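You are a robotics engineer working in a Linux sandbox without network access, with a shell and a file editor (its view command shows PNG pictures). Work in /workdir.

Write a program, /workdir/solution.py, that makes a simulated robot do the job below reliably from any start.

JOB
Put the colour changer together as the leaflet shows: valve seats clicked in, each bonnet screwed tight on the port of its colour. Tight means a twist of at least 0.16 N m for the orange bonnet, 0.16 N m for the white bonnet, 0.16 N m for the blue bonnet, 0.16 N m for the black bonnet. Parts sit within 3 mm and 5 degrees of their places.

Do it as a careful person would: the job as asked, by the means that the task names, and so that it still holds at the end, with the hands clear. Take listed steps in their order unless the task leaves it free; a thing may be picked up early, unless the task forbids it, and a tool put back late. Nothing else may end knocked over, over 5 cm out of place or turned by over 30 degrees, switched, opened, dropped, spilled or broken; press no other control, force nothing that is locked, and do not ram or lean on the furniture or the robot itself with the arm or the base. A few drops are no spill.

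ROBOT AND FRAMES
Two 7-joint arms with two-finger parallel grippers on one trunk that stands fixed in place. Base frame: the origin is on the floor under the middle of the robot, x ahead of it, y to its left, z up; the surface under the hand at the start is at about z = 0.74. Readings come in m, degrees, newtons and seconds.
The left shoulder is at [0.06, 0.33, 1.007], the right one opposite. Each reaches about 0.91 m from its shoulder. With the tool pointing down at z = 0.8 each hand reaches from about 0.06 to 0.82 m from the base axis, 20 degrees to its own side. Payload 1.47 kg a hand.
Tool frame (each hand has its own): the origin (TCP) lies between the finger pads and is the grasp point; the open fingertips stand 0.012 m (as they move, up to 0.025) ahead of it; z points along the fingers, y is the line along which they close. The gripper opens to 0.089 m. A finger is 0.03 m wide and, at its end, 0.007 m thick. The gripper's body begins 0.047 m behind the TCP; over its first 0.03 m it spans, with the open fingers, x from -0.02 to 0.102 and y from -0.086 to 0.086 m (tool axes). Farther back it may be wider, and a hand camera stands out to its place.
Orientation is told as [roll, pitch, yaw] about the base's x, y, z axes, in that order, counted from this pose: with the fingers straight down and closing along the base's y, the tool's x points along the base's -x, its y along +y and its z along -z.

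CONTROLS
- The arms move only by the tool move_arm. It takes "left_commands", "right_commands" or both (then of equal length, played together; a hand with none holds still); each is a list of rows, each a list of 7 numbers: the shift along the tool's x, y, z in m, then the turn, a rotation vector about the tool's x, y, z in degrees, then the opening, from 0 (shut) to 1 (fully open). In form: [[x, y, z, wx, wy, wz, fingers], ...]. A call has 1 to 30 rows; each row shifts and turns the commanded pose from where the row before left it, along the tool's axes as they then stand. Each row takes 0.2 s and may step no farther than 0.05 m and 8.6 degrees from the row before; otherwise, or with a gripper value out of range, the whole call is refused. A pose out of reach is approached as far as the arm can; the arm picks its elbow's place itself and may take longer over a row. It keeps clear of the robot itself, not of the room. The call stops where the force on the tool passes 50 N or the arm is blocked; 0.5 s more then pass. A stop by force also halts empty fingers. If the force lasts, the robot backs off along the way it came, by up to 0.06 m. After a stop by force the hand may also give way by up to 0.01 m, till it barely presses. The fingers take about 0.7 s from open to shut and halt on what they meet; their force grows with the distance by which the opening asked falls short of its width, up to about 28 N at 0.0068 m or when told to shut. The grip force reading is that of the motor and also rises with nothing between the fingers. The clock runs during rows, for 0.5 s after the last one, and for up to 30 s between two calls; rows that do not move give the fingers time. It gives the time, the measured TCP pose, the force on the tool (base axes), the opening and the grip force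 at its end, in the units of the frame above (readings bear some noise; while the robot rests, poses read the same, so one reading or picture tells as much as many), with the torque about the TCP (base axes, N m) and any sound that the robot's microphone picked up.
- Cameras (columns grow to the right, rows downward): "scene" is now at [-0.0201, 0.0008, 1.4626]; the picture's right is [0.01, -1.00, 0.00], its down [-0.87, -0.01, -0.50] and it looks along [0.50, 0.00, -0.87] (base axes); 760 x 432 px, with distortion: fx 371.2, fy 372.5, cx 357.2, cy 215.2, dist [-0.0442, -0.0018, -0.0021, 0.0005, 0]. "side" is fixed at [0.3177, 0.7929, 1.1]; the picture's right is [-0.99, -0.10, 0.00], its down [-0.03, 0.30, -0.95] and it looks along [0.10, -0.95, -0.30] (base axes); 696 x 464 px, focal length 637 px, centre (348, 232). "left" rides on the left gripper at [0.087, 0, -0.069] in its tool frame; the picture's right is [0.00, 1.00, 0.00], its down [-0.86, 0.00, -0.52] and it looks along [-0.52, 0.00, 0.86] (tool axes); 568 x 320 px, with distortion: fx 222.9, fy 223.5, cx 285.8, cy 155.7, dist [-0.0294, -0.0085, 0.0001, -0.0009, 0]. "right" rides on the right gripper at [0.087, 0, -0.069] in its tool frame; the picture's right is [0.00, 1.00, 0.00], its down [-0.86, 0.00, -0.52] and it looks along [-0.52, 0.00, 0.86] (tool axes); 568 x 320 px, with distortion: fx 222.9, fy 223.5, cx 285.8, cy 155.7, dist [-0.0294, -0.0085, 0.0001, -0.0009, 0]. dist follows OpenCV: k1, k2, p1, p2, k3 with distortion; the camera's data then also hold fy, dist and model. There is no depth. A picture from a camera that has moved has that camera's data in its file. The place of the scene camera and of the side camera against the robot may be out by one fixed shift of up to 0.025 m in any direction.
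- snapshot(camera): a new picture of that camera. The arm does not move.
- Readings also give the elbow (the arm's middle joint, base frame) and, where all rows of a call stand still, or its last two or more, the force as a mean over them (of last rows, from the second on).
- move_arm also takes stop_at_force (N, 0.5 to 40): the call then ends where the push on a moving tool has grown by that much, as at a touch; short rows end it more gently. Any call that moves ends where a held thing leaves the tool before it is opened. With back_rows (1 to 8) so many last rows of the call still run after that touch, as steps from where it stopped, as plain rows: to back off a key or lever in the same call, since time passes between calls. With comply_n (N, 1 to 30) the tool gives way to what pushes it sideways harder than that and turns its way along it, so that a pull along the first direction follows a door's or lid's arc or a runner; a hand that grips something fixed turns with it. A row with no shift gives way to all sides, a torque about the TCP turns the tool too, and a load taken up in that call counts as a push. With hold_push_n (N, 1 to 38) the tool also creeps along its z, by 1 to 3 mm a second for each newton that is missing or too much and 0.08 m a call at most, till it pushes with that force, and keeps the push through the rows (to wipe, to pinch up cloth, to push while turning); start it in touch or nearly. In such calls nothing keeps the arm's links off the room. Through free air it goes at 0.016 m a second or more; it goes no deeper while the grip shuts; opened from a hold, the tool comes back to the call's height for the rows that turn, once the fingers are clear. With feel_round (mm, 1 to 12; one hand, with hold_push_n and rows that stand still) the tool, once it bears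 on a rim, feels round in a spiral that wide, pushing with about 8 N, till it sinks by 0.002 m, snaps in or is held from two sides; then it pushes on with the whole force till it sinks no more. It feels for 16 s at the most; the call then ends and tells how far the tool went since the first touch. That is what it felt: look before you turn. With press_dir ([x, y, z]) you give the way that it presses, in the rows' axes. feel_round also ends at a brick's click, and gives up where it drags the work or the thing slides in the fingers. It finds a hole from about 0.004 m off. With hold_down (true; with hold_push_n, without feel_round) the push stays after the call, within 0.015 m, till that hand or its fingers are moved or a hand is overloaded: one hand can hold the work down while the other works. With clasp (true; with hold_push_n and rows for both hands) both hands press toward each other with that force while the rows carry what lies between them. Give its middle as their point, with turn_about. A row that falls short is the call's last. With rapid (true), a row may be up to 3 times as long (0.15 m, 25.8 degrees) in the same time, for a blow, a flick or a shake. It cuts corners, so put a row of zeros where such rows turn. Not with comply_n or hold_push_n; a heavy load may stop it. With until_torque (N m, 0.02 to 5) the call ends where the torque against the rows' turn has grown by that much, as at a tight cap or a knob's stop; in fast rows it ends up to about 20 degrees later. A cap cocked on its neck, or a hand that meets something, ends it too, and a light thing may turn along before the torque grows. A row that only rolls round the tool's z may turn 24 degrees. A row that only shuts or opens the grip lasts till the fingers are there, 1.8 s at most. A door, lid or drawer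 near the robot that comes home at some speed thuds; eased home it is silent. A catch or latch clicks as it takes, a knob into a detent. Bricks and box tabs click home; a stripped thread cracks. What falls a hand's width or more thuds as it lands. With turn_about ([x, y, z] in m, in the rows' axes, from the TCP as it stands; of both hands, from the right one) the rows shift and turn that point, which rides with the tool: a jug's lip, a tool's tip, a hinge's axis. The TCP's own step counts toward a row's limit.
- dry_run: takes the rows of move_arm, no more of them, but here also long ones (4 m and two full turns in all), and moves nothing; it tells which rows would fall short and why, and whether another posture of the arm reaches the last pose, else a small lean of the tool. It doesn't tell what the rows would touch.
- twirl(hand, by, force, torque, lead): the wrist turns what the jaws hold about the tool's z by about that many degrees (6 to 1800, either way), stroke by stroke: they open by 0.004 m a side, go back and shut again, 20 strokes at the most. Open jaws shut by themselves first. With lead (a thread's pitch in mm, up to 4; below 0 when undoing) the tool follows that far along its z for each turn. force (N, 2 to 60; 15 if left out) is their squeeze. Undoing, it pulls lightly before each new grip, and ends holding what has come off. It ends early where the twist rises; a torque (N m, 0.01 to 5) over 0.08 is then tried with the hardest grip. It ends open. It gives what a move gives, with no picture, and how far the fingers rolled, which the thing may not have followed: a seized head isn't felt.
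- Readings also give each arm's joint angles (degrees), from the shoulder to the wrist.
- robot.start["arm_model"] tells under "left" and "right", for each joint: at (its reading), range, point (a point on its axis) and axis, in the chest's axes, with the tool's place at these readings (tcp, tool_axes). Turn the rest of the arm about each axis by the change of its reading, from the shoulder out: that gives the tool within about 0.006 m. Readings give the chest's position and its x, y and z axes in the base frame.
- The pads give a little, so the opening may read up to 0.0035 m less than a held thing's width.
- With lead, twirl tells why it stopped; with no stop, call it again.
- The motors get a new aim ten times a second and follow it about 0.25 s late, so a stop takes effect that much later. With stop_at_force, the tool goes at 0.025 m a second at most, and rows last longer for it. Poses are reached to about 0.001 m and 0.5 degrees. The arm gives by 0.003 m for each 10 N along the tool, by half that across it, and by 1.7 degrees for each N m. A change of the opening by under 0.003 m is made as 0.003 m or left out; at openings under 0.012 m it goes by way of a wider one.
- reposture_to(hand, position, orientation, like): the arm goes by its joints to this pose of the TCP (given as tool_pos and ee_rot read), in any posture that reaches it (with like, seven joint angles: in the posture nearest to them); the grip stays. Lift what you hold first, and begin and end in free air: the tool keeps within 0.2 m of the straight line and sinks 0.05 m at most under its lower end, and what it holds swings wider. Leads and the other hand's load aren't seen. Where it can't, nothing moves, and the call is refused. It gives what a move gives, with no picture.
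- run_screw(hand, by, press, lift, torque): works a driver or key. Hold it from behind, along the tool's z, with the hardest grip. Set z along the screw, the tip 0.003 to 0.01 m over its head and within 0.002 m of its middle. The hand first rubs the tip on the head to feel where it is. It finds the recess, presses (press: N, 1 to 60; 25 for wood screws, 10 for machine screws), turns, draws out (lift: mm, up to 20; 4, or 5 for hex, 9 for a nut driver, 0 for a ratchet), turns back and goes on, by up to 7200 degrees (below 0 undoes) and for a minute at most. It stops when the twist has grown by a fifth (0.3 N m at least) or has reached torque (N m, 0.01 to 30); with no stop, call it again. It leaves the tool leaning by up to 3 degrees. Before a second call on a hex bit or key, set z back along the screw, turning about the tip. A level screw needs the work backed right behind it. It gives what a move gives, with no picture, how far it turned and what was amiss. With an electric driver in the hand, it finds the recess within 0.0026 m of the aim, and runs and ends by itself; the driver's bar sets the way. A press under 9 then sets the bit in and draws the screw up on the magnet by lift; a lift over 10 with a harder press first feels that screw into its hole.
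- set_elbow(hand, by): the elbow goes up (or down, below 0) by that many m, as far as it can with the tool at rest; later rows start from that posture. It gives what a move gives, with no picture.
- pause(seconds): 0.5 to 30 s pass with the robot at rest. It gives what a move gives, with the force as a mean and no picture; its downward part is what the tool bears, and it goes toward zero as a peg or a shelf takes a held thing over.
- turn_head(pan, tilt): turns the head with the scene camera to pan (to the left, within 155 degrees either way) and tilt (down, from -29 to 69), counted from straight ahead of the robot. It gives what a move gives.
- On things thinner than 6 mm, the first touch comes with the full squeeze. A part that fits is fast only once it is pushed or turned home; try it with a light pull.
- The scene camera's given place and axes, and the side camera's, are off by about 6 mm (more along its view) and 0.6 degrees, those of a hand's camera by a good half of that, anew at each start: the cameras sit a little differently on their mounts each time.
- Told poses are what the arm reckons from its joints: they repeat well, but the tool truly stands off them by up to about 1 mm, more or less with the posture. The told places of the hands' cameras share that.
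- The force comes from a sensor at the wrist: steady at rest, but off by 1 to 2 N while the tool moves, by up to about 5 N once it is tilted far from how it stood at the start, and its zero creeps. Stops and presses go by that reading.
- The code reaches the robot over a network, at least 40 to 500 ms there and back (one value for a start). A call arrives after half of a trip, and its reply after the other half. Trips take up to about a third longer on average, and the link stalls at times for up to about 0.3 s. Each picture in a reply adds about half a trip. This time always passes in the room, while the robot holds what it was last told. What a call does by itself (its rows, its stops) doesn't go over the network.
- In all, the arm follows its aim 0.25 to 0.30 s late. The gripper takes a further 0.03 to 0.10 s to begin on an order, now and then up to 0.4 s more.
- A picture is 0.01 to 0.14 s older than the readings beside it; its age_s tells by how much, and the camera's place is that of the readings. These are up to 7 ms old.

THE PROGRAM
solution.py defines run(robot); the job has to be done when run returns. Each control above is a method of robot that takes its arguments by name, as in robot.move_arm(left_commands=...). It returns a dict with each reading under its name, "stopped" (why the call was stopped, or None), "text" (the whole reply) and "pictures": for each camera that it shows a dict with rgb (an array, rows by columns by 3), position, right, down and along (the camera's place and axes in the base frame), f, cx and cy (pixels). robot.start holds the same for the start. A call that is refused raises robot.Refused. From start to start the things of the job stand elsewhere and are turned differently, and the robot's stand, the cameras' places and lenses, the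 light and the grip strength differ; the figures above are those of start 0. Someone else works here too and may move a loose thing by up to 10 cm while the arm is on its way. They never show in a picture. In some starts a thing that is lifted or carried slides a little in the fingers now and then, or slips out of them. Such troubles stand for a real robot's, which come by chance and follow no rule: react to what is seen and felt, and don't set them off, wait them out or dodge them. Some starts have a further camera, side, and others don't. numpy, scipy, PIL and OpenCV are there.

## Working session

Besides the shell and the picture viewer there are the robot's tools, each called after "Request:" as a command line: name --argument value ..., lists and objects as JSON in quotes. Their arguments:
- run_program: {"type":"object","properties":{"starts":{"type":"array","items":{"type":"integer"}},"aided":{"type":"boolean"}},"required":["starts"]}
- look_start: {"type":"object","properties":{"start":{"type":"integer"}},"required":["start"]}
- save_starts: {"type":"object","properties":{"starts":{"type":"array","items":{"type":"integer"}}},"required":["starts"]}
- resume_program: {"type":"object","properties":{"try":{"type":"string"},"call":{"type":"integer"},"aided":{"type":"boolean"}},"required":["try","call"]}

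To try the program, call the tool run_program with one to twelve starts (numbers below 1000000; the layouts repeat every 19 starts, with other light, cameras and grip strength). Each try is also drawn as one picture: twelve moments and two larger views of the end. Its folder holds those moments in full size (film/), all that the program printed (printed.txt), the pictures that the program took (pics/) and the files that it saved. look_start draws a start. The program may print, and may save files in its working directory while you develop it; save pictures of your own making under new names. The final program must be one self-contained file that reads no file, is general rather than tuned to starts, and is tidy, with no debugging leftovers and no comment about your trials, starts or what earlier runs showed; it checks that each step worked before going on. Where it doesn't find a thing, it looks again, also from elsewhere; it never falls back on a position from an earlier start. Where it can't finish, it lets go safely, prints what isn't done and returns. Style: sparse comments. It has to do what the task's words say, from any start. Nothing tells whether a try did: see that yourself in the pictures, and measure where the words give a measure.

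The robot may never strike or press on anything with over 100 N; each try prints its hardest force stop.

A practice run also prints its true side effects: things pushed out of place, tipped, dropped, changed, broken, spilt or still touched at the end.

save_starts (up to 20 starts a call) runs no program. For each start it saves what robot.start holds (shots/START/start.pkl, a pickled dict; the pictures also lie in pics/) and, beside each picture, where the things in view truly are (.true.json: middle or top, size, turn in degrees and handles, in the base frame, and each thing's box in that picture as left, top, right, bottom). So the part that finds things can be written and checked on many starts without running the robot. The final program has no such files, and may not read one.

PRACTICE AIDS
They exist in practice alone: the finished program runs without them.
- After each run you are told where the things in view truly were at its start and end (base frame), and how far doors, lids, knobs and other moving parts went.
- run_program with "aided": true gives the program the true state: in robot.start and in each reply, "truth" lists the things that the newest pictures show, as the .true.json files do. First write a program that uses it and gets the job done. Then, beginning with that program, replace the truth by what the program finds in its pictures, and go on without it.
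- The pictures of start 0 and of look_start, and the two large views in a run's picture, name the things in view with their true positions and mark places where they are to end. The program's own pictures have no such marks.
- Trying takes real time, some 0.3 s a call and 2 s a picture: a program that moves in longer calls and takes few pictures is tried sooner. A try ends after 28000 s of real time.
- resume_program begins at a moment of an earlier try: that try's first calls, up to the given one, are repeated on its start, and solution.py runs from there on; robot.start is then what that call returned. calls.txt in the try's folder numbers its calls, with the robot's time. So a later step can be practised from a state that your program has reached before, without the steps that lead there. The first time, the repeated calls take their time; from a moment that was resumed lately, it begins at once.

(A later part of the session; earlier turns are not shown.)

```bash
cd /workdir; cat src/10_base.py src/40_arm.py
```

```text
"""Assembles the colour changer: seats, needles, springs, strainer, bonnets."""
import copy
import functools
import itertools
import re
from dataclasses import dataclass, replace

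import cv2
import numpy as np
from scipy.spatial.transform import Rotation

MM = 0.001
UP = np.array([0.0, 0.0, 1.0])
TABLE = 0.74
BLOCK_TOP = TABLE + 48 * MM
NECK_TOP = TABLE + 60 * MM
STAND_TOP = TABLE + 10 * MM
PORTS = {"orange": 93 * MM, "white": 31 * MM, "blue": -31 * MM, "black": -93 * MM}
LEAFLET_LEAN = np.radians(28)

ANY, HOLE, WHITE, BLACK, STEEL, ORANGE, BLUE, YELLOW, BENCH, SHADED_WHITE, COILS = range(11)
PAINT = {"orange": ORANGE, "white": WHITE, "blue": BLUE, "black": BLACK}


@dataclass(frozen=True, eq=False)
class Kind:
    """A part that is round about its axis. Lengths in mm from its middle, upward as fitted."""
    name: str
    tubes: tuple        # (bottom, top, radius, bore radius, colour)
    colour: int
    girth: float        # the radius that the fingers meet
    hold: tuple         # (bottom, top) of the stretch that the pads take
    bite: float         # how far the fingertips reach down that stretch
    home: float         # height of its middle over the table when fitted
    lying: tuple        # (height of its middle, slope of its axis in degrees) at rest
    count: int = 1

    @property
    def radius(self):
        return self.girth * MM

    @property
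    def half(self):
        return max(t[1] for t in self.tubes) * MM


SEAT = Kind("valve seat",
            ((0, 12, 11.5, 2.3, WHITE), (-5.5, 0, 8.8, 2.3, WHITE), (-7.4, -5.5, 8.8, 2.3, BLACK),
             (-12, -7.4, 8.8, 2.3, WHITE)),
            WHITE, 11.5, (0, 12), 8, 60, ((11.5, 0), (10, 11)), 3)
NEEDLE = Kind("piston needle",
              ((-20, 2, 1.6, 0, STEEL), (2, 5.7, 11.3, 0, YELLOW), (5.7, 7.4, 11.3, 0, BLACK),
               (7.4, 11, 11.3, 0, YELLOW), (11, 20, 3.4, 0, STEEL)),
              YELLOW, 11.5, (2, 11), 7.5, 70, ((11.3, -2), (9.5, 25), (16, -45)), 3)
SPRING = Kind("valve spring", ((-10, 10, 6.7, 0, COILS),), COILS, 7.5, (-10, 10), 9, 91.5, ((7.5, 0),), 3)
STRAINER = Kind("paint strainer",
                ((-26, -14.2, 8.6, 0, YELLOW), (-14.2, 20, 8.5, 0, STEEL), (20, 26, 8.6, 0, YELLOW)),
                YELLOW, 8.8, (-26, 26), 14, 74, ((8.8, 0),))
BONNETS = {name: Kind(name + " bonnet",
                      ((-29.5, 8, 17, 14, paint), (8, 25, 17.6, 14, paint), (25, 26, 17.5, 0, HOLE),
                       (25.01, 29.5, 17.6, 0, paint)),
                      paint, 17.5, (8, 29.5), 18, 77.5, ((17.5, 0),))
           for name, paint in PAINT.items()}
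KINDS = (*BONNETS.values(), STRAINER, NEEDLE, SEAT, SPRING)


@dataclass(eq=False)
class Part:
    kind: Kind
    centre: np.ndarray
    axis: np.ndarray
    score: float = 0.0
    sunk_to: float = 0.0    # the height below which it is hidden in a post or a port
    doubtful: bool = False  # the way it rests has yet to be seen from close by
    bumped: tuple = ()      # tool poses in which the hand met something on its way to it

    @property
    def tilt(self):
        return np.degrees(np.arccos(np.clip(self.axis[2], -1, 1)))

    @property
    def merit(self):
        """Its score, less an allowance for resting in an unusual way."""
        if self.kind in BONNETS.values() or self.tilt < 5:
            return self.score + 0.12 * (self.sunk_to > 0)
        return self.score - (0.06 if self.tilt < 110 else 0.12)

    def at(self, height_mm):
        return self.centre + self.axis * height_mm * MM


def unit(v):
    return v / (np.linalg.norm(v, axis=-1, keepdims=True) + 1e-12)


def ramp(x, zero, one):
    return np.clip((x - zero) / (one - zero), 0, 1)


def heading(degrees, slope=0.0):
    a, b = np.radians(degrees), np.radians(slope)
    return np.array([np.cos(a) * np.cos(b), np.sin(a) * np.cos(b), np.sin(b)])


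def spin(vector):
    return cv2.Rodrigues(np.asarray(vector, float))[0]


def frame(z, toward_x):
    """Axes as columns, with this z and with x as near as can be to toward_x."""
    x = toward_x - z * (toward_x @ z)
    if x @ x < 1e-10:
        x = np.cross(z, [0.3, 0.8, 0.52])
    x = unit(x)
    return np.column_stack([x, np.cross(z, x), z])


def angle_between(a, b):
    return np.degrees(np.arccos(np.clip((np.trace(a.T @ b) - 1) / 2, -1, 1)))


def solve(residuals, spread, start=None, rounds=4):
    """Robust least squares on pixel residuals; spread is each unknown's prior width about zero."""
    spread = np.asarray(spread, float)
    x = np.zeros(len(spread)) if start is None else start / spread
    step = np.minimum(1e-4 / spread, 1)
    for _ in range(rounds):
        r, w = residuals(x * spread)
        J = np.array([(residuals((x + h * e) * spread)[0] - r) / h
                      for h, e in zip(step, np.eye(len(x)))]).T
        scale = max(0.4, 1.5 * np.median(np.abs(r[w > 0.1]))) if (w > 0.1).any() else 1
        w = w / (1 + (r / scale) ** 2) ** 2
        x = x - np.linalg.solve(J.T @ (J * w[:, None]) + np.eye(len(x)), J.T @ (w * r) + x)
    return x * spread


# ---------------------------------------------------------------- the arms

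FULL_OPENING = 0.089
DOWN = np.diag([-1.0, 1.0, -1.0])


class Setback(Exception):
    """A step did not go as planned; the work has to be looked at again."""


class GiveUp(Exception):
    """The job can't be finished."""


def fingertip(width):
    """How far the fingertips stand ahead of the TCP."""
    return np.interp(width, [0, 0.009, 0.027, 0.045, 0.054, 0.071, 0.089],
                     [0.0243, 0.025, 0.025, 0.0236, 0.022, 0.0184, 0.0122])


def finger_boxes(width):
    tip, y = fingertip(width), width / 2
    return [((-0.015, y, tip - 0.018), (0.015, y + 0.007, tip)),
            ((-0.015, y, tip - 0.052), (0.015, y + 0.013, tip - 0.016)),
            ((-0.019, y, tip - 0.085), (0.019, y + 0.04, tip - 0.055))]


@functools.lru_cache(maxsize=None)
def hand_points(width):
    """Points on the surface of the fingers, the gripper, its camera and the wrist, in the tool's frame."""
    def skin(low, high, pitch):
        grid = np.array(list(itertools.product(*(np.linspace(a, b, int(np.ceil((b - a) / pitch)) + 1)
                                                 for a, b in zip(low, high)))))
        return grid[(np.isclose(grid, low) | np.isclose(grid, high)).any(1)]

    finger = np.concatenate([skin(*box, pitch) for box, pitch in zip(finger_boxes(width), (0.009, 0.015, 0.02))])
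    wrist = [circle(10) * 0.05 + UP * z for z in np.arange(-0.3, -0.15, 0.035)]
    return np.concatenate([finger, finger * [1, -1, 1], *wrist,
                           skin((-0.037, -0.055, -0.15), (0.037, 0.055, -0.078), 0.028),
                           skin((-0.02, -0.022, -0.092), (0.102, 0.022, -0.047), 0.016)])


@dataclass
class Pose:
    place: np.ndarray
    axes: np.ndarray

    def shifted(self, shift):
        return Pose(self.place + shift, self.axes)

    def raised(self, height):
        return self.shifted(UP * height)

    def at_least(self, z):
        return self.raised(max(0.0, z - self.place[2]))

    def world(self, points):
        return points @ self.axes.T + self.place

    def split(self):
        """The axes as a lean from straight down (a rotation vector) after a yaw in degrees."""
        lean = np.cross(-UP, self.axes[:, 2])
        lean = unit(lean) * np.arctan2(np.linalg.norm(lean), -self.axes[2, 2])
        upright = spin(-lean) @ self.axes @ DOWN
        return lean, np.degrees(np.arctan2(upright[1, 0], upright[0, 0]))


def pointing_down(yaw, lean=np.zeros(3)):
    return spin(lean) @ spin(UP * np.radians(yaw)) @ DOWN


def rows_along(start, poses, opening, step=0.04):
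    rows = []
    for pose in poses:
        turn = Rotation.from_matrix(start.axes.T @ pose.axes).as_rotvec()
        shift = pose.place - start.place
        count = int(max(1, np.ceil(np.linalg.norm(shift) / step), np.ceil(np.degrees(np.linalg.norm(turn)) / 8.3)))
        for i in range(count):
            axes = start.axes @ spin(turn * i / count)
            rows.append([*(shift @ axes / count), *np.degrees(turn / count), opening / FULL_OPENING])
        start = pose
    return np.array(rows).tolist()


class Arm:
    def __init__(self, robot, side):
        self.robot, self.side = robot, side
        self.outward = 1 if side == "left" else -1
        model, chest = robot.start["arm_model"][side], np.array(robot.start["chest position"])
        axes = np.array(robot.start["chest axes"], float)
        self.zero, self.limits = np.array(model["at"]), np.array(model["range"])
        self.pivots, self.hinges = np.array(model["point"]) @ axes + chest, unit(np.array(model["axis"]) @ axes)
        self.tool = Pose(np.array(model["tcp"]) @ axes + chest,
                         Rotation.from_matrix((np.array(model["tool_axes"]) @ axes).T).as_matrix())
        self.opening = FULL_OPENING
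        self.mount_error = self.manifold = None
        self.held = self.lost = None
        self.clicks = []
        self.read(robot.start)

    def read(self, reply):
        self.pose = Pose(np.array(reply[self.side + "_tool_pos"], float),
                         Rotation.from_euler("xyz", reply[self.side + "_ee_rot"], degrees=True).as_matrix() @ DOWN)
        self.width = reply[self.side + "_gripper_width"]
        self.joints = np.array(reply[self.side + "_joint angles"], float)
        self.force = np.array(reply[self.side + "_ft_force"], float)
        self.twist = reply[self.side + "_wrist_torque"][2]
        self.clicks += re.findall("snap|pop", str(reply.get("heard")))
        return reply

    def forward(self, joints):
        """The tool's pose, and each joint's point and axis."""
        axes, shift, pivots, hinges = np.eye(3), np.zeros(3), np.empty((7, 3)), np.empty((7, 3))
        for i, angle in enumerate(np.radians(joints - self.zero)):
            pivots[i], hinges[i] = axes @ self.pivots[i] + shift, axes @ self.hinges[i]
            axes = axes @ spin(self.hinges[i] * angle)
            shift = pivots[i] - axes @ self.pivots[i]
        return Pose(axes @ self.tool.place + shift, axes @ self.tool.axes), pivots, hinges

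    def distance(self, point):
        return np.linalg.norm((point - self.pivots[0])[:2])

    def bearing(self, point):
        return np.degrees(np.arctan2(*(point - self.pivots[0])[1::-1]))

    def roll(self, pose):
        """The wrist's roll, from 0 to 360 between its end stops."""
        return (pose.split()[1] - self.bearing(pose.place)) % 360

    def posture(self, pose, margin=12):
        """Joint angles with the elbow up for a pose, or None where it lies too near a limit."""
        sense = self.hinges[0, 2]
        joints = np.array([sense * self.bearing(pose.place), 0, 0, 120, 0, 60, sense * (180 - self.roll(pose))])
        for _ in range(40):
            now, pivots, hinges = self.forward(joints)
            error = np.r_[pose.place - now.place, 0.3 * cv2.Rodrigues(pose.axes @ now.axes.T)[0][:, 0]]
            if np.linalg.norm(error) < 0.2 * MM:
                inside = (joints > self.limits[:, 0] + margin) & (joints < self.limits[:, 1] - margin)
                above_bench = pivots[4, 2] > TABLE + 0.085 and pivots[4, 0] > 0.14
                return joints if inside.all() and joints[3] > 15 + margin and above_bench else None
            J = np.vstack([np.cross(hinges, now.place - pivots).T, 0.3 * hinges.T])
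            J[:, 2] = 0
            change = np.degrees(J.T @ np.linalg.solve(J @ J.T + 1e-5 * np.eye(6), error))
            joints = joints + change / max(1, np.abs(change).max() / 20)
        return None

    def glide(self, start, end):
        """Poses on the straight line between two, rolling the way that the wrist's stops allow."""
        leans, rolls = np.array([start.split()[0], end.split()[0]]), np.array([self.roll(start), self.roll(end)])
        count = int(max(np.linalg.norm(end.place - start.place) / 0.04, abs(rolls[1] - rolls[0]) / 7.5,
                        np.degrees(np.linalg.norm(leans[1] - leans[0])) / 7.5)) + 1
        poses = []
        for t in np.arange(1, count + 1) / count:
            mix = np.array([1 - t, t])
            place = mix @ [start.place, end.place]
            poses.append(Pose(place, pointing_down(mix @ rolls + self.bearing(place), mix @ leans)))
        return poses

    def send(self, rows, **options):
        for i in range(0, len(rows), 30):
            reply = self.read(self.robot.move_arm(**{self.side + "_commands": rows[i:i + 30]}, **options))
            if reply["stopped"]:
                break
        self.check_held(reply)
        return reply

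    def check_held(self, reply):
        if self.held and (self.width < self.held.width - 6 * MM or "left the tool" in (reply["stopped"] or "")):
            self.lost, self.held = self.held.part(self.pose), None
            raise Setback(f"the {self.lost.kind.name} slipped out of the {self.side} hand")

    def raise_elbow(self):
        """Rows let the elbow drift aside, toward the joints' stops."""
        if abs(self.joints[2]) > 20:
            self.check_held(self.read(self.robot.set_elbow(hand=self.side, by=0.3)))

    def can_follow(self, poses):
        rows = rows_along(self.pose, poses, self.opening)
        if len(rows) > 30:
            rows = []
            start = self.pose
            for pose in poses[(len(poses) - 1) % (len(poses) // 30 + 1)::len(poses) // 30 + 1]:
                turn = Rotation.from_matrix(start.axes.T @ pose.axes).as_rotvec(degrees=True)
                rows.append([*((pose.place - start.place) @ start.axes), *turn, self.opening / FULL_OPENING])
                start = pose
        return f"{self.side} hand would fall short" not in self.robot.dry_run(
            **{self.side + "_commands": np.array(rows).tolist()})

    def follow(self, poses, step=0.04):
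        reply = self.send(rows_along(self.pose, poses, self.opening, step))
        if (reply["stopped"] or np.linalg.norm(self.pose.place - poses[-1].place) > 8 * MM
                or angle_between(self.pose.axes, poses[-1].axes) > 4):
            raise Setback(f"the {self.side} hand did not get there: {reply['stopped'] or 'out of reach'}")

    def settle_at(self, pose, within=0.4 * MM):
        for _ in range(3):
            if np.linalg.norm(self.pose.place - pose.place) < within and angle_between(self.pose.axes, pose.axes) < 0.5:
                break
            self.follow([pose], 0.02)

    def swing_to(self, pose, joints):
        reply = self.read(self.robot.reposture_to(
            hand=self.side, position=pose.place.tolist(), like=joints.tolist(),
            orientation=Rotation.from_matrix(pose.axes @ DOWN).as_euler("xyz", degrees=True).tolist()))
        self.check_held(reply)

    def lower(self, goal, force, gently=0.0):
        """Goes down to a pose, the last stretch gently, and tells whether a touch stopped it."""
        self.settle_at(goal.at_least(self.pose.place[2]))
        near = goal.raised(min(gently, max(0.0, self.pose.place[2] - goal.place[2])))
        rows = rows_along(self.pose, [near], self.opening, 0.005) + rows_along(near, [goal], self.opening, 0.0015)
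        return bool(self.send(rows, stop_at_force=force)["stopped"])

    def lift(self, height, step=0.03):
        self.send(rows_along(self.pose, [self.pose.raised(height)], self.opening, step))

    def still(self, count):
        return [[0, 0, 0, 0, 0, 0, self.opening / FULL_OPENING]] * count

    def press(self, force, rows=10, **options):
        return self.send(self.still(rows), hold_push_n=force, press_dir=(-self.pose.axes[2]).tolist(), **options)

    def set_fingers(self, opening):
        self.opening, self.held = min(opening, FULL_OPENING), None
        self.send(self.still(1))
```

```bash
cd /workdir; cat src/80_steps.py
```

```text
# ---------------------------------------------------------------- finding and handling parts

class Handler(Workplace):
    def nearest_arm(self, point):
        return min(self.arms, key=lambda arm: abs(arm.distance(point) - 0.42) + 0.15 * (arm.pose.place[2] > 1.0)
                   + (not 0.22 < arm.distance(point) < 0.7))

    def examine(self, arm, guess):
        """A part's pose from three sides, however it rests; None where it isn't there."""
        world, views = self.world, []
        along = np.degrees(np.arctan2(guess.axis[1], guess.axis[0])) - arm.bearing(guess.centre)
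        first = along % 180
        rolls = [first, first + 90, first + 180][::1 if arm.roll(arm.pose) < first + 90 else -1] + [(first + 270) % 360]
        for roll in rolls:
            views.append(self.look(arm, guess.centre, roll, 0.085, 0.03))
            open_views = [view for view in views if not world.hidden(guess, view.place)]
            if len(open_views) == 3:
                break
        views = open_views if len(open_views) > 1 else views
        world.update(views[-1], guess)
        return world.identify(views, guess)

    def locate(self, arm, part, roll=None):
        """Makes sure of a part's pose with a hand's camera, and tells whether it is there."""
        self.calibrate(arm)
        seen = None
        if part.tilt < 10 and not part.doubtful:
            view = self.look(arm, part.centre, roll)
            self.world.update(view, part)
            seen = self.world.track(view, part)
        if seen is None or (seen.score < GOOD_MATCH and not part.sunk_to):
            seen = self.examine(arm, part)
        if seen is None:
            self.world.forget(part, phantom=True)
            return False
        part.centre, part.axis, part.sunk_to, part.doubtful = seen.centre, seen.axis, seen.sunk_to, False
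        return True

    def confirm(self, guess):
        guess.doubtful = not guess.sunk_to
        try:
            return self.locate(self.nearest_arm(guess.centre), guess)
        except Setback:
            self.world.forget(guess, phantom=True)
            return False

    def look_for(self, kind, place, roll=None):
        """Looks round a place for a part, and tells whether it was found."""
        arm = self.nearest_arm(place)
        try:
            self.calibrate(arm)
            view = self.look(arm, place * [1, 1, 0] + UP * TABLE, roll, 0.15)
        except Setback:
            return False
        for guess in sorted(self.world.detect(view, {kind: 3}, 0.2), key=lambda p: -p.merit):
            if np.linalg.norm(guess.centre - view.place) < 0.42:
                self.world.loose.append(guess)
                if self.confirm(guess):
                    return True
        return False

    def find(self, kind):
        """Searches where a part was last, then from the head, then all over the bench."""
        world = self.world
        last = world.last_seen.get(kind)
        for rolls in ((120, 300), (210, 30)):
            world.phantoms = []
            if last is not None and any(self.look_for(kind, last, roll) for roll in rolls):
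                return
            known = list(world.loose)
            self.survey()
            if any(self.confirm(p) for p in list(world.loose) if p.kind is kind and p not in known):
                return
            cells = np.concatenate([world.bare_cells, [world.manifold.port(port) for port in PORTS]])
            middle = world.manifold.centre if last is None else last
            cells = cells[np.argsort(np.linalg.norm(cells - middle, axis=1))]
            while len(cells):
                if self.look_for(kind, cells[0], rolls[0]):
                    return
                cells = cells[np.linalg.norm(cells - cells[0], axis=1) > 0.14]
        raise GiveUp(f"a {kind.name} is nowhere to be seen")

    def prepare(self, kind, port):
        """The next move toward fitting a part, checked from close by with the hand that is to make it."""
        world, checked, confirmed = self.world, None, []
        for _ in range(14):
            for other in (kind, *KINDS):
                while world.unfound(other) > 0:
                    self.find(other)
            parts = sorted((p for p in world.loose if p.kind is kind), key=lambda p: (
                not checked or p is not checked[1], np.linalg.norm(p.centre - world.manifold.port(port))))
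            move = next(filter(None, (self.planner.plan(part, port) for part in parts)), None)
            if move is None and checked:
                move = self.planner.fetch(parts[0], port) or self.planner.make_room(parts[0], port)
            arm, part = (move.arm, move.part) if move else (self.nearest_arm(parts[0].centre), parts[0])
            unsure = [p for p in world.loose if p.doubtful and p is not part and p not in confirmed
                      and np.linalg.norm(p.centre - part.centre) < 0.08]
            if checked != (arm, part):
                checked = (arm, part) if self.locate(arm, part, arm.roll(move.take) if move else None) else None
            elif unsure:
                confirmed.append(unsure[0])
                self.confirm(unsure[0])
            elif move:
                return move
            else:
                part.bumped = ()
                world.doubt(part)
                break
        raise Setback(f"there is no way to take the {kind.name}")

    def pick(self, move):
        arm, part = move.arm, move.part
        arm.opening = move.opening
        self.hover(arm, move.take)
        if arm.lower(move.take, 5):
            part.bumped += (move.take,)
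            for other in self.world.loose:
                if np.linalg.norm(other.centre - part.centre) < 0.06:
                    self.world.doubt(other)
            raise Setback(f"the fingers met something on their way down to the {part.kind.name}")
        arm.settle_at(move.take, 0.8 * MM)
        arm.set_fingers(0)
        width, grip = arm.width, move.grip
        self.world.forget(part)
        if not (2 * MM if grip.rough else grip.width - 4 * MM) < width < grip.width + 2 * MM:
            arm.set_fingers(move.opening)
            raise Setback(f"the fingers shut to {width / MM:.0f} mm instead of on the {part.kind.name}")
        arm.held = replace(grip, width=width) if grip.rough else grip
        arm.lift(0.035 if part.sunk_to else 0.015, 0.01)

    def check_grip(self, arm):
        """Looks at the held part, and takes over its place in the fingers."""
        grip, pose, view = arm.held, arm.pose, self.hand_picture(arm)
        view.shadowed = grip.kind is not SPRING
        expected = grip.part(pose)
        expected.score = view.score(expected)
        fits = [(1.0, expected)]
        for trust, free, slide in ((0.97, 0, 0), (0.8, 1, 0), *((0.7, 0, s) for s in (-12, -6, 6, 12))):
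            start = replace(expected, centre=expected.centre + pose.axes[:, 0] * slide * MM)
            fits.append((trust, refine(start, [view], (5, 3, 2, 1.5), free, pose.axes)))
        seen = max(fits, key=lambda fit: fit[0] * fit[1].score)[1]
        shift = seen.centre - expected.centre
        centre = expected.centre + shift * (0.5 + 0.5 * ramp(np.linalg.norm(shift), 3 * MM, 6 * MM))
        arm.held = replace(grip, centre=(centre - pose.place) @ pose.axes, axis=seen.axis @ pose.axes)

    def let_go(self, arm):
        arm.set_fingers(arm.held.width + 7 * MM)
        arm.lift(0.05, 0.015)

    def set_down(self, arm, put, drop=0.0):
        grip = arm.held
        self.hover(arm, put)
        touched = arm.lower(put.raised(0 if drop else -4 * MM), 3, 0.011)
        if touched and arm.pose.place[2] > put.place[2] + 6 * MM:
            arm.lift(0.03)
            raise Setback(f"something is in the way of the {grip.kind.name}")
        self.let_go(arm)
        self.world.loose.append(replace(grip.part(put.raised(-drop)), doubtful=grip.rough))

    def shift_part(self, move):
        """Carries out a move to another place on the bench."""
        arm, put = move.arm, move.put
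        self.move = move
        self.pick(move)
        if not move.grip.rough:
            self.check_grip(arm)
            put = arm.held.pose(move.grip.part(put), put.axes[:, 1])
        self.set_down(arm, put, move.short)

    def recover(self, move):
        """Leaves both hands empty and clear of the work."""
        for arm in self.arms:
            if arm.held:
                try:
                    self.set_down(arm, move.take)
                    self.world.loose[-1].sunk_to = move.part.sunk_to
                except Setback:
                    arm.set_fingers(move.opening)
            elif arm.opening < arm.width - 3 * MM:
                arm.set_fingers(arm.width + 7 * MM)
            if arm.pose.place[2] < 0.95:
                arm.lift(0.05)
            if arm.lost:
                self.world.last_seen[arm.lost.kind], arm.lost = arm.lost.centre, None


# ---------------------------------------------------------------- the job

STEPS = ([(kind, port) for kind in (SEAT, NEEDLE, SPRING) for port in ("orange", "white", "blue")]
         + [(STRAINER, "black")] + [(kind, port) for port, kind in BONNETS.items()])
THREAD_PITCH = 1.5 * MM
THREAD_LENGTH = 5 * MM
CLICK_FORCE = 37
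TIGHT = 0.225       # N m, with a margin over the 0.16 that is asked for


class Job(Handler):
    def __init__(self, robot):
        super().__init__(robot)
        self.unclicked = {port for kind, port in STEPS if kind is SEAT}

    def listen(self, arm, port):
        """Notes whether a port's seat was last heard to click in or to pop out."""
        if arm.clicks:
            (self.unclicked.add if arm.clicks[-1] == "pop" else self.unclicked.discard)(port)
        arm.clicks = []

    def enter(self, move, port):
        """Brings the held part into or over its port, and tells its height over home."""
        arm, kind = move.arm, move.grip.kind
        home, entry, inside = self.world.home(kind, port), entry_height(kind), release_height(kind) + 1.5 * MM
        in_front = self.world.manifold.axes @ [-0.075, 0, 0]
        self.hover(arm, move.put.shifted(in_front + UP * (arm.pose.place[2] - move.put.place[2])))
        arm.clicks = []
        for _ in range(3):
            self.check_grip(arm)
            goal = arm.held.pose(home, move.put.axes[:, 1])
            self.hover(arm, goal.raised(entry))
            arm.lower(goal.raised(move.short or -1.5 * MM), 4, entry + 6 * MM - move.short)
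            for _ in range(2):
                before = arm.pose.place - goal.place
                if before[2] < inside or np.linalg.norm(before[:2]) > 5 * MM:
                    break
                arm.press(8, feel_round=5)
                if arm.pose.place[2] - goal.place[2] > before[2] - 1.5 * MM:
                    break
            self.listen(arm, port)
            off = arm.pose.place - goal.place
            if kind not in MOUTHS and port in self.unclicked:
                arm.lift(0.06)
                raise Setback(f"the seat of the {port} port popped out")
            if -4 * MM < off[2] < inside and np.linalg.norm(off[:2]) < 6.5 * MM:
                return off[2]
            arm.lift(entry + 0.025)
        raise Setback(f"the {kind.name} does not go into the {port} port")

    def fell_in(self, kind):
        """Feels whether a part that was lost over a port has stayed on it."""
        world = self.world
        last = world.last_seen.get(kind)
        for port in PORTS if last is not None and world.unfound(kind) > 0 else ():
            due = [k for k, p in STEPS if p == port and k not in world.fitted[port]]
            if (due[:1] == [kind] and np.linalg.norm((last - world.manifold.port(port))[:2]) < 0.045
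                    and self.feel_top(self.fitter(kind, port), kind, port) > -3 * MM):
                world.fitted[port].append(kind)
                return True
        return False

    def fitter(self, kind, port):
        arm = min(self.planner.fitters(kind, port) or self.arms, key=lambda a: a.pose.place[2])
        self.calibrate(arm)
        return arm

    def feel_top(self, arm, kind, port, force=0):
        """How far a part's top stands over its fitted height, after a push with the shut fingertips."""
        top = self.world.home(kind, port).at(kind.half / MM) + UP * fingertip(0)
        rolls = sorted([np.clip(arm.roll(arm.pose), 25, 335), *range(30, 331, 15)],
                       key=lambda r: abs(r - arm.roll(arm.pose)))
        poses = (Pose(top, pointing_down(arm.bearing(top) + roll)) for roll in rolls)
        pose = next((p for p in poses if self.planner.room(p.raised(0.004), 0) > 0 and arm.posture(p) is not None), None)
        if pose is None:
            raise Setback(f"the {arm.side} hand can't reach the {port} port from above")
        arm.set_fingers(0)
        self.hover(arm, pose.raised(0.045))
        if arm.lower(pose.raised(-4 * MM), 3, 0.012) and force:
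            arm.press(force if arm.pose.place[2] - top[2] < 4 * MM else 8, 15)
        self.listen(arm, port)
        height = arm.pose.place[2] - top[2]
        arm.lift(0.06 if force else 0.03)
        return height

    def settle_part(self, kind, port):
        """Feels whether a part is home, presses on it while it or its seat isn't, and tells its height."""
        arm, allowed = self.fitter(kind, port), 2 * MM if kind in MOUTHS else THREAD_LENGTH + 2.5 * MM
        for force in (0, 8, 8):
            height = self.feel_top(arm, kind, port, CLICK_FORCE if port in self.unclicked else force)
            if height < -3 * MM or (height < allowed and port not in self.unclicked):
                break
        if -3 * MM < height < allowed:
            self.unclicked.discard(port)
        return height

    def grasp_bonnet(self, arm, kind, port, height, roll):
        """Takes a bonnet on its thread afresh, with the wrist rolled for a stroke."""
        home = self.world.home(kind, port)
        place = home.centre + UP * (height + grips(kind)[0].centre[2])
        goal = Pose(place, pointing_down(arm.bearing(place) + roll))
        arm.set_fingers(0.046)
        if np.linalg.norm(arm.pose.place - place) < 8 * MM:
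            arm.follow(arm.glide(arm.pose, goal))
            arm.raise_elbow()
        else:
            self.hover(arm, goal)
            if arm.lower(goal, 5):
                raise Setback(f"the fingers met something on their way down to the {kind.name}")
        arm.settle_at(goal)
        arm.set_fingers(0)
        if abs(arm.width - 2 * kind.radius) > 4 * MM:
            self.unfit(kind, port, "is not between the fingers")

    def turn_bonnet(self, arm, kind, port, height, degrees):
        """Turns a bonnet stroke by stroke till it binds, and tells how far it went."""
        turned, sense = 0.0, np.sign(degrees)
        while turned < abs(degrees):
            left = float(np.clip(height - sense * THREAD_PITCH * turned / 360, 0, THREAD_LENGTH))
            self.grasp_bonnet(arm, kind, port, left, 180 + 145 * sense)
            start = arm.roll(arm.pose)
            steps = [10] * 29 if left > 2.4 * MM or sense < 0 else [10] * 14 + [5] * 30 if left > 1.6 * MM else [5] * 58
            rows = [[0, 0, sense * step * THREAD_PITCH / 360, 0, 0, sense * step, 0] for step in steps]
            reply = arm.send(rows, until_torque=0.08 if sense > 0 else 0.5)
            turned += abs(start - arm.roll(arm.pose))
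            if reply["stopped"]:
                break
        arm.set_fingers(0.046)
        arm.lift(0.05, 0.015)
        return turned

    def tighten(self, arm, kind, port):
        """Turns in small steps till the wrist feels the twist at rest, and tells whether it did."""
        self.grasp_bonnet(arm, kind, port, 0, 300)
        arm.send(arm.still(3))
        zero = arm.twist
        for _ in range(40):
            step = 3 if arm.twist - zero < TIGHT - 0.03 else 2
            arm.send([[0, 0, 0, 0, 0, step, 0]] + arm.still(3))
            if arm.twist - zero > TIGHT:
                break
        twist = arm.twist - zero
        arm.set_fingers(0.046)
        arm.lift(0.05, 0.015)
        return twist > TIGHT - 0.035

    def screw_on(self, arm, kind, port, height):
        for _ in range(4):
            turned = self.turn_bonnet(arm, kind, port, height, 360 * (height / THREAD_PITCH + 1))
            height = self.feel_top(arm, kind, port)
            if not -3 * MM < height < 9 * MM:
                break
            if height < 2 * MM and self.tighten(arm, kind, port):
                return height
            if height >= 2 * MM:
                self.turn_bonnet(arm, kind, port, height, -min(turned, 720) - 90)
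                height = self.feel_top(arm, kind, port, 8)
            height = max(height, 0.0)
        else:
            raise Setback(f"the {kind.name} does not screw down tight")
        return height

    def unfit(self, kind, port, reason, height=0.0):
        """Counts a part as loose again, and lifts it off the port where it stands too high."""
        part = self.world.home(kind, port)
        self.world.fitted[port].remove(kind)
        if kind is SEAT:
            self.unclicked.add(port)
        self.world.last_seen[kind] = part.centre + self.world.manifold.axes @ [-0.05, 0, 0]
        if height > 0:
            part.sunk_to, part.centre = NECK_TOP, part.centre + UP * height
            move = self.planner.fetch(part, port, 0.012)
            if move:
                self.shift_part(move)
        raise Setback(f"the {kind.name} {reason}")

    def advance(self, kind, port):
        """Makes the next move toward fitting a part, and tells whether the part is now home."""
        fitted = self.world.fitted[port]
        self.move = None
        if self.fell_in(kind):
            return False
        if kind in fitted:
            height = self.settle_part(kind, port)
        else:
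            if fitted and port in self.unclicked:
                self.settle_part(fitted[-1], port)
            move = self.prepare(kind, port)
            if not move.into_port:
                self.shift_part(move)
                return False
            self.move = move
            self.pick(move)
            height = self.enter(move, port)
            fitted.append(kind)
            if kind in MOUTHS:
                self.let_go(move.arm)
                height = self.settle_part(kind, port)
        if kind not in MOUTHS and -3 * MM < height < 0.01:
            height = self.screw_on(self.move.arm if self.move else self.fitter(kind, port), kind, port, height)
        if abs(height) > 2.5 * MM:
            self.unfit(kind, port, f"is felt {height / MM:.0f} mm off its height", height)
        return True

    def fit(self, kind, port):
        for _ in range(14):
            try:
                if self.advance(kind, port):
                    return
            except Setback as trouble:
                print(f"Setback with the {kind.name} for the {port} port: {trouble}")
                self.recover(self.move)
        raise GiveUp(f"the {kind.name} could not be fitted")

    def withdraw(self):
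        for action in (lambda: self.recover(self.move), *(functools.partial(self.park, arm) for arm in self.arms)):
            try:
                action()
            except (Setback, self.robot.Refused) as trouble:
                print(f"While clearing the hands: {trouble}")


def run(robot):
    job, left = Job(robot), list(STEPS)
    try:
        job.survey()
        while left:
            job.fit(*left[0])
            left.pop(0)
        print("The colour changer is put together.")
    except (GiveUp, Setback, robot.Refused) as trouble:
        print(f"Stopped: {trouble}. Not done: " + ", ".join(f"{kind.name} ({port} port)" for kind, port in left))
    job.withdraw()
```

```bash
cd /workdir; cat src/70_job.py src/60_plan.py
```

```text
# ---------------------------------------------------------------- moving about and looking

class Workplace:
    def __init__(self, robot):
        self.robot = robot
        self.arms = [Arm(robot, side) for side in ("left", "right")]
        self.world = World()
        self.planner = Planner(self.world, self.arms)
        self.bench_colours = {}
        self.move = None

    def picture(self, camera):
        picture = self.robot.snapshot(camera=camera)["pictures"][camera]
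        colour = bench_colour(picture["rgb"])
        if colour is not None:
            self.bench_colours[camera] = colour
        if camera not in self.bench_colours:
            raise Setback(f"the {camera} camera does not see the bench")
        return View(picture, self.bench_colours[camera])

    def hand_picture(self, arm):
        view = self.picture(arm.side)
        if arm.mount_error is not None:
            view.mount(arm.mount_error)
        for (low, high), side in itertools.product(finger_boxes(arm.width), (1, -1)):
            corners = box_corners(np.subtract(low, [MM, 0.5 * MM, MM]), np.add(high, MM))
            view.cover(view.clear, arm.pose.world(corners * [1, side, 1]), 0)
        return view

    def clearance(self, arm, poses):
        points = hand_points(round(arm.opening if arm.held is None else arm.width, 3))
        if arm.held:
            points = np.concatenate([points, part_points(Part(arm.held.kind, arm.held.centre, arm.held.axis))])
        points = np.concatenate([pose.world(points) for pose in poses])
        room = points[:, 2].min() - TABLE
        return min(room, self.world.room(points).min()) if self.world.leaflet else room - 0.15

    def route(self, arm, goal):
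        """Up and across to over a goal, as low as is clear."""
        margin = 0.012 if arm.held else 0.022
        for detour in (0, 0.08, 0.16):
            for z in np.arange(min(arm.pose.place[2], goal.place[2]), 1.12, 0.008):
                start, end = arm.pose.at_least(z), goal.at_least(z)
                poses = arm.glide(start, end)
                if detour:
                    middle = poses[len(poses) // 2].shifted(np.array([-detour, 0, 0]))
                    poses = arm.glide(start, middle) + arm.glide(middle, end)
                if self.clearance(arm, [start, end]) > margin and self.clearance(arm, poses) > margin:
                    return [start] + poses
        raise Setback(f"no clear way for the {arm.side} hand")

    def hover(self, arm, goal):
        """Brings a hand to a pose, or as low over it as is clear, with the other hand out of the way."""
        self.park(self.arms[arm is self.arms[0]])
        self.go(arm, goal)

    def go(self, arm, goal):
        arm.raise_elbow()
        poses = self.route(arm, goal)
        goal = poses[-1]
        if (arm.held or abs(arm.joints[2]) < 35) and arm.can_follow(poses):
            arm.follow(poses)
            return
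        for z in np.arange(0.93, 1.1, 0.04):
            start, end = arm.posture(arm.pose.at_least(z), 0), arm.posture(goal.at_least(z), 0)
            if end is None:
                break
            start = arm.joints if start is None else start
            swing = [arm.forward(start + (end - start) * t)[0] for t in np.linspace(0, 1, 15)]
            if self.clearance(arm, swing) > 0.03:
                arm.lift(max(0.0, z - arm.pose.place[2]))
                try:
                    arm.swing_to(goal.at_least(z), end)
                except self.robot.Refused:
                    break
                arm.follow([goal])
                return
        poses = self.route(arm, goal)
        if not arm.can_follow(poses):
            raise Setback(f"the {arm.side} arm can't get there")
        arm.follow(poses)

    def park(self, arm):
        place = arm.pivots[0] + [0.27, 0.2 * arm.outward, 0.03]
        if np.linalg.norm(arm.pose.place - place) > 0.03:
            roll = np.clip(arm.roll(arm.pose), 60, 300)
            self.go(arm, Pose(place, pointing_down(arm.bearing(place) + roll)))

    def viewpoint(self, arm, target, roll, height, aside):
        """A clear pose with the fingers down over a target, or aside toward the camera; None if there is none."""
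        wanted = target + UP * height - aside * heading(arm.bearing(target) + roll)
        out = (wanted - arm.pivots[0]) * [1, 1, 0]
        reach = np.linalg.norm(out)
        place = wanted + out * (np.clip(reach, 0.22, 0.66) / reach - 1)
        for lift in (0, 0.02, 0.04):
            pose = Pose(place + UP * lift, pointing_down(arm.bearing(place) + roll))
            if (np.linalg.norm(place - wanted) < 0.07 and self.clearance(arm, [pose]) > 0.023
                    and arm.posture(pose) is not None):
                return pose
        return None

    def look(self, arm, target, roll=None, height=0.1, aside=0.0):
        roll = arm.roll(arm.pose) if roll is None else roll
        arm.opening = FULL_OPENING
        if arm.width < FULL_OPENING - 0.01 and self.clearance(arm, [arm.pose]) < 0.01:
            arm.opening = arm.width
            arm.lift(0.06)
            arm.opening = FULL_OPENING
        for other in sorted([np.clip(roll, 25, 335), *range(30, 331, 30)], key=lambda r: abs(r - roll)):
            pose = self.viewpoint(arm, target, other, height, aside)
            if pose:
                self.hover(arm, pose)
                return self.hand_picture(arm)
        raise Setback(f"the {arm.side} hand can't look there")

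    def calibrate(self, arm):
        """Looks at the ports from all sides to learn how the hand's camera is mounted."""
        if arm.mount_error is not None:
            self.world.manifold = arm.manifold
            return
        world, views, sights = self.world, [], []
        target = min((world.manifold.world([0, y, 0]) for y in (-0.03, 0.03)), key=arm.distance)
        first_time = all(a.mount_error is None for a in self.arms)
        rolls = (30, 30, 100, 170, 240, 310)
        for i, roll in enumerate(rolls if arm.outward > 0 else 360 - np.array(rolls)):
            view = self.look(arm, target - heading(0) * 0.07 * (i == 0), roll, 0.11 + 0.07 * (i == 0))
            sight = scan(view, ring_outline, world.manifold, 0.04 if i == 0 else 0.015, (-2, 0, 2), 5.2)
            sight = settle(view, ring_outline, sight, (8, 4, 2), (0.01, 0.01, 0.004, 0.05))
            if sight.score > 0.25:
                views.append(view)
                sights.append(sight)
                if first_time and len(views) == 1:
                    shift = (sight.centre - world.manifold.centre) * [1, 1, 0]
                    world.shift(shift)
                    target = target + shift
        if len(views) < 3:
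            raise Setback(f"the {arm.side} camera does not make out the ports")
        arm.mount_error, arm.manifold, misfit = calibrate(views, sights)
        if first_time:
            world.shift(arm.manifold.centre - world.manifold.centre)
        world.manifold = arm.manifold

    def survey(self):
        for arm in self.arms:
            self.park(arm)
        world = self.world
        for pan, tilt in ((0, 58), (15, 50), (-15, 50)):
            self.robot.turn_head(pan=pan, tilt=tilt)
            view = self.picture("scene")
            if world.manifold is None:
                seen = find_manifold(view)
            else:
                seen = scan(view, ring_outline, world.manifold, 0.05, (0,), 1.3)
            if seen is not None:
                seen = settle(view, ring_outline, seen, (2, 1.5), (0.02, 0.02, 0.01, 0.05))
                if world.manifold is None:
                    world.manifold = Fixture(seen.centre * [1, 1, 0] + UP * BLOCK_TOP, seen.yaw)
                view.place = view.place + world.manifold.centre - seen.centre
                world.take_survey(view)
                return view
        raise Setback("the manifold is not to be seen")


# ---------------------------------------------------------------- grips and plans

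@dataclass(eq=False)
class Grip:
    """Where a held part sits in the tool's frame."""
    kind: Kind
    centre: np.ndarray
    axis: np.ndarray
    width: float
    slant: float        # degrees between the part's axis and the way back along the fingers
    cost: float = 0.0
    rough: bool = False  # the part will turn as the fingers shut

    @property
    def lengthwise(self):
        return abs(self.axis[1]) > 0.9

    def part(self, pose):
        return Part(self.kind, pose.world(self.centre), pose.axes @ self.axis)

    def pose(self, part, closing):
        """The tool's pose on a part, with the fingers closing as nearly as can be along a way."""
        if self.lengthwise:
            axes = frame(part.axis, UP) @ frame(self.axis, -UP).T
        else:
            axes = frame(part.axis, closing) @ frame(self.axis, heading(90)).T
        return Pose(part.centre - axes @ self.centre, axes)

    def poses(self, part):
        """All poses on a part in which the fingers point downward or level."""
        if part.kind is SPRING and part.axis[2] < -0.5:
            part = Part(SPRING, part.centre, -part.axis)
        if abs(part.axis[2]) > 0.9:
            ways = [] if self.lengthwise else [heading(a) for a in range(0, 360, 15)]
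        else:
            ways = [np.cross(UP, part.axis) * s for s in ((1,) if self.lengthwise else (1, -1))]
        parts = [part] + [Part(SPRING, part.centre, -part.axis)] * (part.kind is SPRING and len(ways) == 2)
        poses = [self.pose(p, way) for p in parts for way in ways]
        return [pose for pose in poses if pose.axes[2, 2] < -0.25 + 0.3 * (part.tilt < 10)]


@functools.lru_cache(maxsize=None)
def grips(kind):
    width, (low, high) = 2 * kind.radius, kind.hold
    tip, radius = fingertip(width), kind.radius / MM
    found = [Grip(kind, np.array([0, 0, tip + (high - kind.bite) * MM]), -UP, width, 0)]
    for slant in (20, 35, 45, -45, 55, -55, -70, 70, 80, 90, -90, 110, -110, 135, -135, 160, -160):
        axis = heading(0, slant - 90)
        side = heading(0, slant) * np.sign(slant)
        corners = np.array([[x, 0, tip / MM] for x in (-15, 15)])
        for beyond, lowest in itertools.product({radius - 2.5, min(radius - 2.5, 6), min(radius - 2.5, 10)},
                                                np.arange(high - 8, -kind.half / MM - 14, -4)):
            centre = side * ((corners @ side).max() - beyond) + axis * ((corners @ axis).min() - lowest)
            line = centre + np.outer(np.arange(low + 0.25, high, 0.5), axis)
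            contact = 0.5 * ((np.abs(line[:, 0]) < 14) & (line[:, 2] < tip / MM - 1.5)
                             & (line[:, 2] > tip / MM - 32)).sum()
            if contact >= 6.5:
                found.append(Grip(kind, centre * MM, axis, width, slant,
                                  0.3 + 0.1 * (min(18, high - low) - min(contact, 18)) + 0.05 * (radius - beyond)))
    length = 2 * kind.half
    for side, shift in itertools.product((1, -1), (0, 0.009, -0.009)):
        found.append(Grip(kind, np.array([shift, 0, fingertip(length) - min(kind.radius - 2.5 * MM, 7 * MM)]),
                          heading(90) * side, length, 90, 2 + 50 * abs(shift)))
    return found


@dataclass
class Move:
    """A part's way from where it rests to a port or to another place on the bench."""
    part: Part
    arm: Arm
    grip: Grip
    opening: float
    take: Pose
    put: Pose
    short: float        # how far over its final place the part is let go
    into_port: bool
    cost: float


MOUTHS = {SEAT: 60, NEEDLE: 72, SPRING: 90, STRAINER: 60}
LEAST_DEPTH = {SEAT: 5, NEEDLE: 12, SPRING: 6, STRAINER: 8}


def entry_height(kind):
    """How far over its home a part's lower end meets what it goes into or over."""
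    return (MOUTHS.get(kind, 60) - kind.home) * MM + kind.half


def release_height(kind):
    """How far over its home a part is deep enough in to be let go."""
    return entry_height(kind) - LEAST_DEPTH.get(kind, 5) * MM


class Planner:
    def __init__(self, world, arms):
        self.world, self.arms = world, arms

    def room(self, pose, opening, skip=None, lifts=(0, 0.012, 0.03, 0.06)):
        """The hand's least distance from things on its way down to a pose; below 0 where it can't go."""
        if skip and any(np.linalg.norm(pose.place - p.place) < 0.01
                        and np.abs(np.diag(pose.axes.T @ p.axes)).min() > 0.96 for p in skip.bumped):
            return -1.0
        points = pose.world(hand_points(round(opening, 3)))
        over = points[:, 2] - TABLE - np.where(np.linalg.norm(points - pose.place, axis=1) > 0.045, 6 * MM, 1.5 * MM)
        if over.min() < 0:
            return over.min()
        return self.world.room(np.concatenate([points + UP * lift for lift in lifts]), skip).min() - 1 * MM

    def strain(self, arm, pose, lift=0.07):
        """How awkward a pose is for an arm; None where it can't take it and rise from it."""
        if arm.distance(pose.place - 0.25 * pose.axes[:, 2]) > 0.74:
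            return None
        low, high = arm.posture(pose), arm.posture(pose.raised(lift), 6)
        if low is None or high is None:
            return None
        pivots = arm.forward(low)[1]
        forearm = np.concatenate([np.linspace(pivots[3], pivots[4], 6), pivots[5:]])
        if self.world.room(forearm).min() < 0.06:
            return None
        near_limit = np.minimum(low - arm.limits[:, 0], arm.limits[:, 1] - low)
        return float(ramp(near_limit, 35, 10).sum() + 2 * ramp(low[3], 65, 30) + ramp(np.abs(low[5]), 30, 5))

    def takes(self, part, slants):
        """The clear ways to take a part, the roomiest first."""
        found = []
        for grip in grips(part.kind):
            for pose in grip.poses(part) if slants(grip) else ():
                for gap in (5.5 * MM, 3 * MM):
                    room = self.room(pose, grip.width + 2 * gap, part)
                    if room > 0:
                        cost = grip.cost + 2 * ramp(room, 12 * MM, 0) + 1.5 * (gap < 4 * MM)
                        found.append((cost, grip, grip.width + 2 * gap, pose))
                    if room > 3 * MM or room < -4 * MM:
                        break
        return sorted(found, key=lambda f: f[0])

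    def port_poses(self, grip, port, skip):
        """The clear poses that bring a held part home or well into its port, with their costs."""
        kind, found = grip.kind, []
        home = self.world.home(kind, port)
        for pose in grip.poses(home):
            for short in np.linspace(0, release_height(kind), 3 if kind in MOUTHS else 1):
                room = self.room(pose.raised(short), grip.width + 6 * MM, skip, (0, 0.02, 0.05))
                if room > 0:
                    found.append((ramp(room, 8 * MM, 0) + 150 * short, pose.raised(short), short))
                    break
        return found

    def spots(self, part, port, arms, count=7):
        """Free places on the bench that these arms reach, the handiest first."""
        cells = self.world.bare_cells
        room = self.world.room(cells + UP * 0.006, part)
        cost = (3 * np.linalg.norm(cells - part.centre, axis=1) + 2 * ramp(room, 0.07, 0.025)
                + 2 * np.linalg.norm(cells - self.world.manifold.port(port), axis=1)
                + 2 * ramp(self.world.on_bench(cells), 0.11, 0.04)
                + 2 * ramp(self.world.leaflet_distance(cells), 0.15, 0.05))
        usable = room > part.kind.radius + 0.008
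        for arm in arms:
            reach = np.linalg.norm((cells - arm.pivots[0])[:, :2], axis=1)
            usable &= (reach > 0.27) & (reach < 0.66)
            cost += 2 * ramp(reach, 0.58, 0.68)
        chosen = []
        for cell in cells[usable][np.argsort(cost[usable])]:
            if all(np.linalg.norm(cell - other) > 0.05 for other in chosen):
                chosen.append(cell)
                if len(chosen) == count:
                    break
        return chosen

    def fitters(self, kind, port):
        """The arms that can work on a port from above."""
        home = self.world.home(kind, port)
        return [arm for arm in self.arms if any(
            self.strain(arm, pose, 0.05) is not None for pose in grips(kind)[0].poses(home)[::6])]

    def best_move(self, part, takes, puts_for, into_port, tries=40):
        """Pairs a way to take a part with a way to put it; puts_for gives (cost, pose, short) for a grip."""
        best, puts_for = None, functools.lru_cache(maxsize=None)(puts_for)
        strains = {}
        for cost, grip, opening, take in takes:
            if best and (cost > best.cost or tries <= 0):
                break
            for arm in self.arms if puts_for(grip) else ():
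                strain = self.strain(arm, take)
                if strain is None:
                    continue
                tries -= 1
                first = (cost + strain + 0.4 * (arm.mount_error is None) + 0.8 * (arm.pose.place[2] > 1.0)
                         + 0.002 * abs(arm.roll(take) - arm.roll(arm.pose)))
                puts = [(extra + 0.005 * abs(arm.roll(put) - arm.roll(take)), put, short)
                        for extra, put, short in puts_for(grip)]
                for extra, put, short in sorted(puts, key=lambda p: p[0]):
                    if best and first + extra > best.cost:
                        break
                    if (arm, id(put)) not in strains:
                        strains[arm, id(put)] = self.strain(arm, put, 0.05)
                    if strains[arm, id(put)] is not None:
                        total = first + extra + strains[arm, id(put)]
                        if not best or total < best.cost:
                            best = Move(part, arm, grip, opening, take, put, short, into_port, total)
        return best

    def into_port(self, part, port):
        def allowed(grip):
            if part.kind in MOUTHS:
                return not grip.lengthwise and -50 < grip.slant <= 90 and (grip.slant == 0) == (part.tilt < 25)
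            return grip.slant == 0
        return self.best_move(part, self.takes(part, allowed), lambda g: self.port_poses(g, port, part), True)

    def bench_poses(self, grip, rest, skip, drop):
        """The clear poses that set a held part down as rest, from up to drop above it."""
        found = []
        if self.world.room(part_points(rest), skip).min() > 8 * MM:
            for pose in grip.poses(rest):
                lowest = pose.world(hand_points(round(grip.width, 3)))[:, 2].min()
                over = max(0.0, TABLE + 7 * MM - lowest) * (drop > 0)
                room = self.room(pose.raised(over), grip.width + 8 * MM, skip, (0, 0.03)) if over <= drop else -1
                if room > 3 * MM:
                    found.append((2 * ramp(room, 20 * MM, 0) + 100 * over, pose.raised(over), over))
        return found

    def stand_up(self, part, port):
        if part.kind is NEEDLE or part.tilt > 125:
            return None
        takes = self.takes(part, lambda g: not g.lengthwise and (
            g.slant == 0 if part.tilt < 25 else 30 < abs(g.slant) <= 70))
        for spot in self.spots(part, port, self.fitters(part.kind, port)[:1] if takes else ()) if takes else ():
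            rest = Part(part.kind, spot + UP * part.kind.half, UP)
            if np.linalg.norm(rest.centre - part.centre) > 0.04 or part.tilt > 25:
                move = self.best_move(part, takes, lambda g: self.bench_poses(g, rest, part, 0), False, 12)
                if move:
                    return move
        return None

    def lay_down(self, part, port):
        """Lays a part where the next move can be made from."""
        takes = self.takes(part, lambda g: abs(g.slant) >= 45)[:60]
        loose = self.world.loose
        height, slope = part.kind.lying[0]
        for spot in self.spots(part, port, self.fitters(part.kind, port)[:1], 4) if takes else ():
            for direction in (180, 135, 225, 90, 270, 0):
                rest = Part(part.kind, spot + UP * height * MM, heading(direction, slope))
                move = self.best_move(part, takes, lambda g: self.bench_poses(g, rest, part, 0.025), False, 12)
                if move:
                    self.world.loose = [p for p in loose if p is not part] + [rest]
                    onward = self.into_port(rest, port) or self.stand_up(rest, port)
                    self.world.loose = loose
                    if onward:
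                        return move
        return None

    def make_room(self, part, port):
        """Moves the nearest neighbour of a part that can't be taken."""
        for other in sorted(self.world.loose, key=lambda p: np.linalg.norm(p.centre - part.centre))[1:4]:
            if np.linalg.norm(other.centre - part.centre) < 0.08 and not other.sunk_to:
                move = self.stand_up(other, port) or self.lay_down(other, port)
                if move:
                    return move
        return None

    def rough_takes(self, part, gap):
        """Clear ways to take a part however it lies between the fingers."""
        found, kind = [], part.kind
        middle = part.at(np.clip(0, kind.hold[0] + 4, kind.hold[1] - 4))
        leans = [0 * UP] + [heading(a) * lean for lean in (0.3, 0.6) for a in range(0, 360, 45)]
        for lean, yaw in itertools.product(leans, range(0, 360, 15)):
            axes = pointing_down(yaw, lean)
            across = abs(part.axis @ axes[:, 1])
            width = 2 * np.abs((part_points(part) - middle) @ axes[:, 1]).max()
            opening = min(width + 2 * gap, FULL_OPENING)
            for depth, shift in itertools.product((0.5, -0.4) if across > 0.95 else (0.5,), (0, 8, -8, 12, -12)):
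                centre = np.array([shift * MM, 0, fingertip(width) - depth * kind.radius])
                pose = Pose(middle - axes @ centre, axes)
                room = self.room(pose, opening, part)
                if room > 0:
                    cost = (2 * ramp(room, 12 * MM, 0) + np.linalg.norm(lean) + 0.08 * abs(shift) + 2 * (depth < 0)
                            + 6 * across * (1 - across))
                    grip = Grip(kind, (part.centre - pose.place) @ axes, part.axis @ axes, width, 0, cost, True)
                    found.append((cost, grip, opening, pose))
                    break
        return sorted(found, key=lambda f: f[0])

    def fetch(self, part, port, gap=4 * MM):
        """Brings a part out of a tight place into the open."""
        takes = self.rough_takes(part, gap)
        taken_at = {grip: pose for _, grip, _, pose in takes}
        height = part.centre[2] - part_points(part)[:, 2].min()

        def puts(grip, spot):
            poses = (Pose(spot + UP * height - axes @ grip.centre, axes)
                     for axes in (spin(UP * np.radians(turn)) @ taken_at[grip].axes for turn in range(0, 360, 45)))
            return [(0, pose.raised(2 * MM), 2 * MM) for pose in poses
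                    if self.room(pose.raised(2 * MM), grip.width + 8 * MM, part, (0, 0.03)) > 3 * MM]

        for spot in self.spots(part, port, self.fitters(part.kind, port)[:1]) if takes else ():
            move = self.best_move(part, takes, functools.partial(puts, spot=spot), False, 12)
            if move and np.linalg.norm(spot - part.centre) > 0.04:
                return move
        return None

    def plan(self, part, port):
        return self.into_port(part, port) or self.stand_up(part, port) or self.lay_down(part, port)
```

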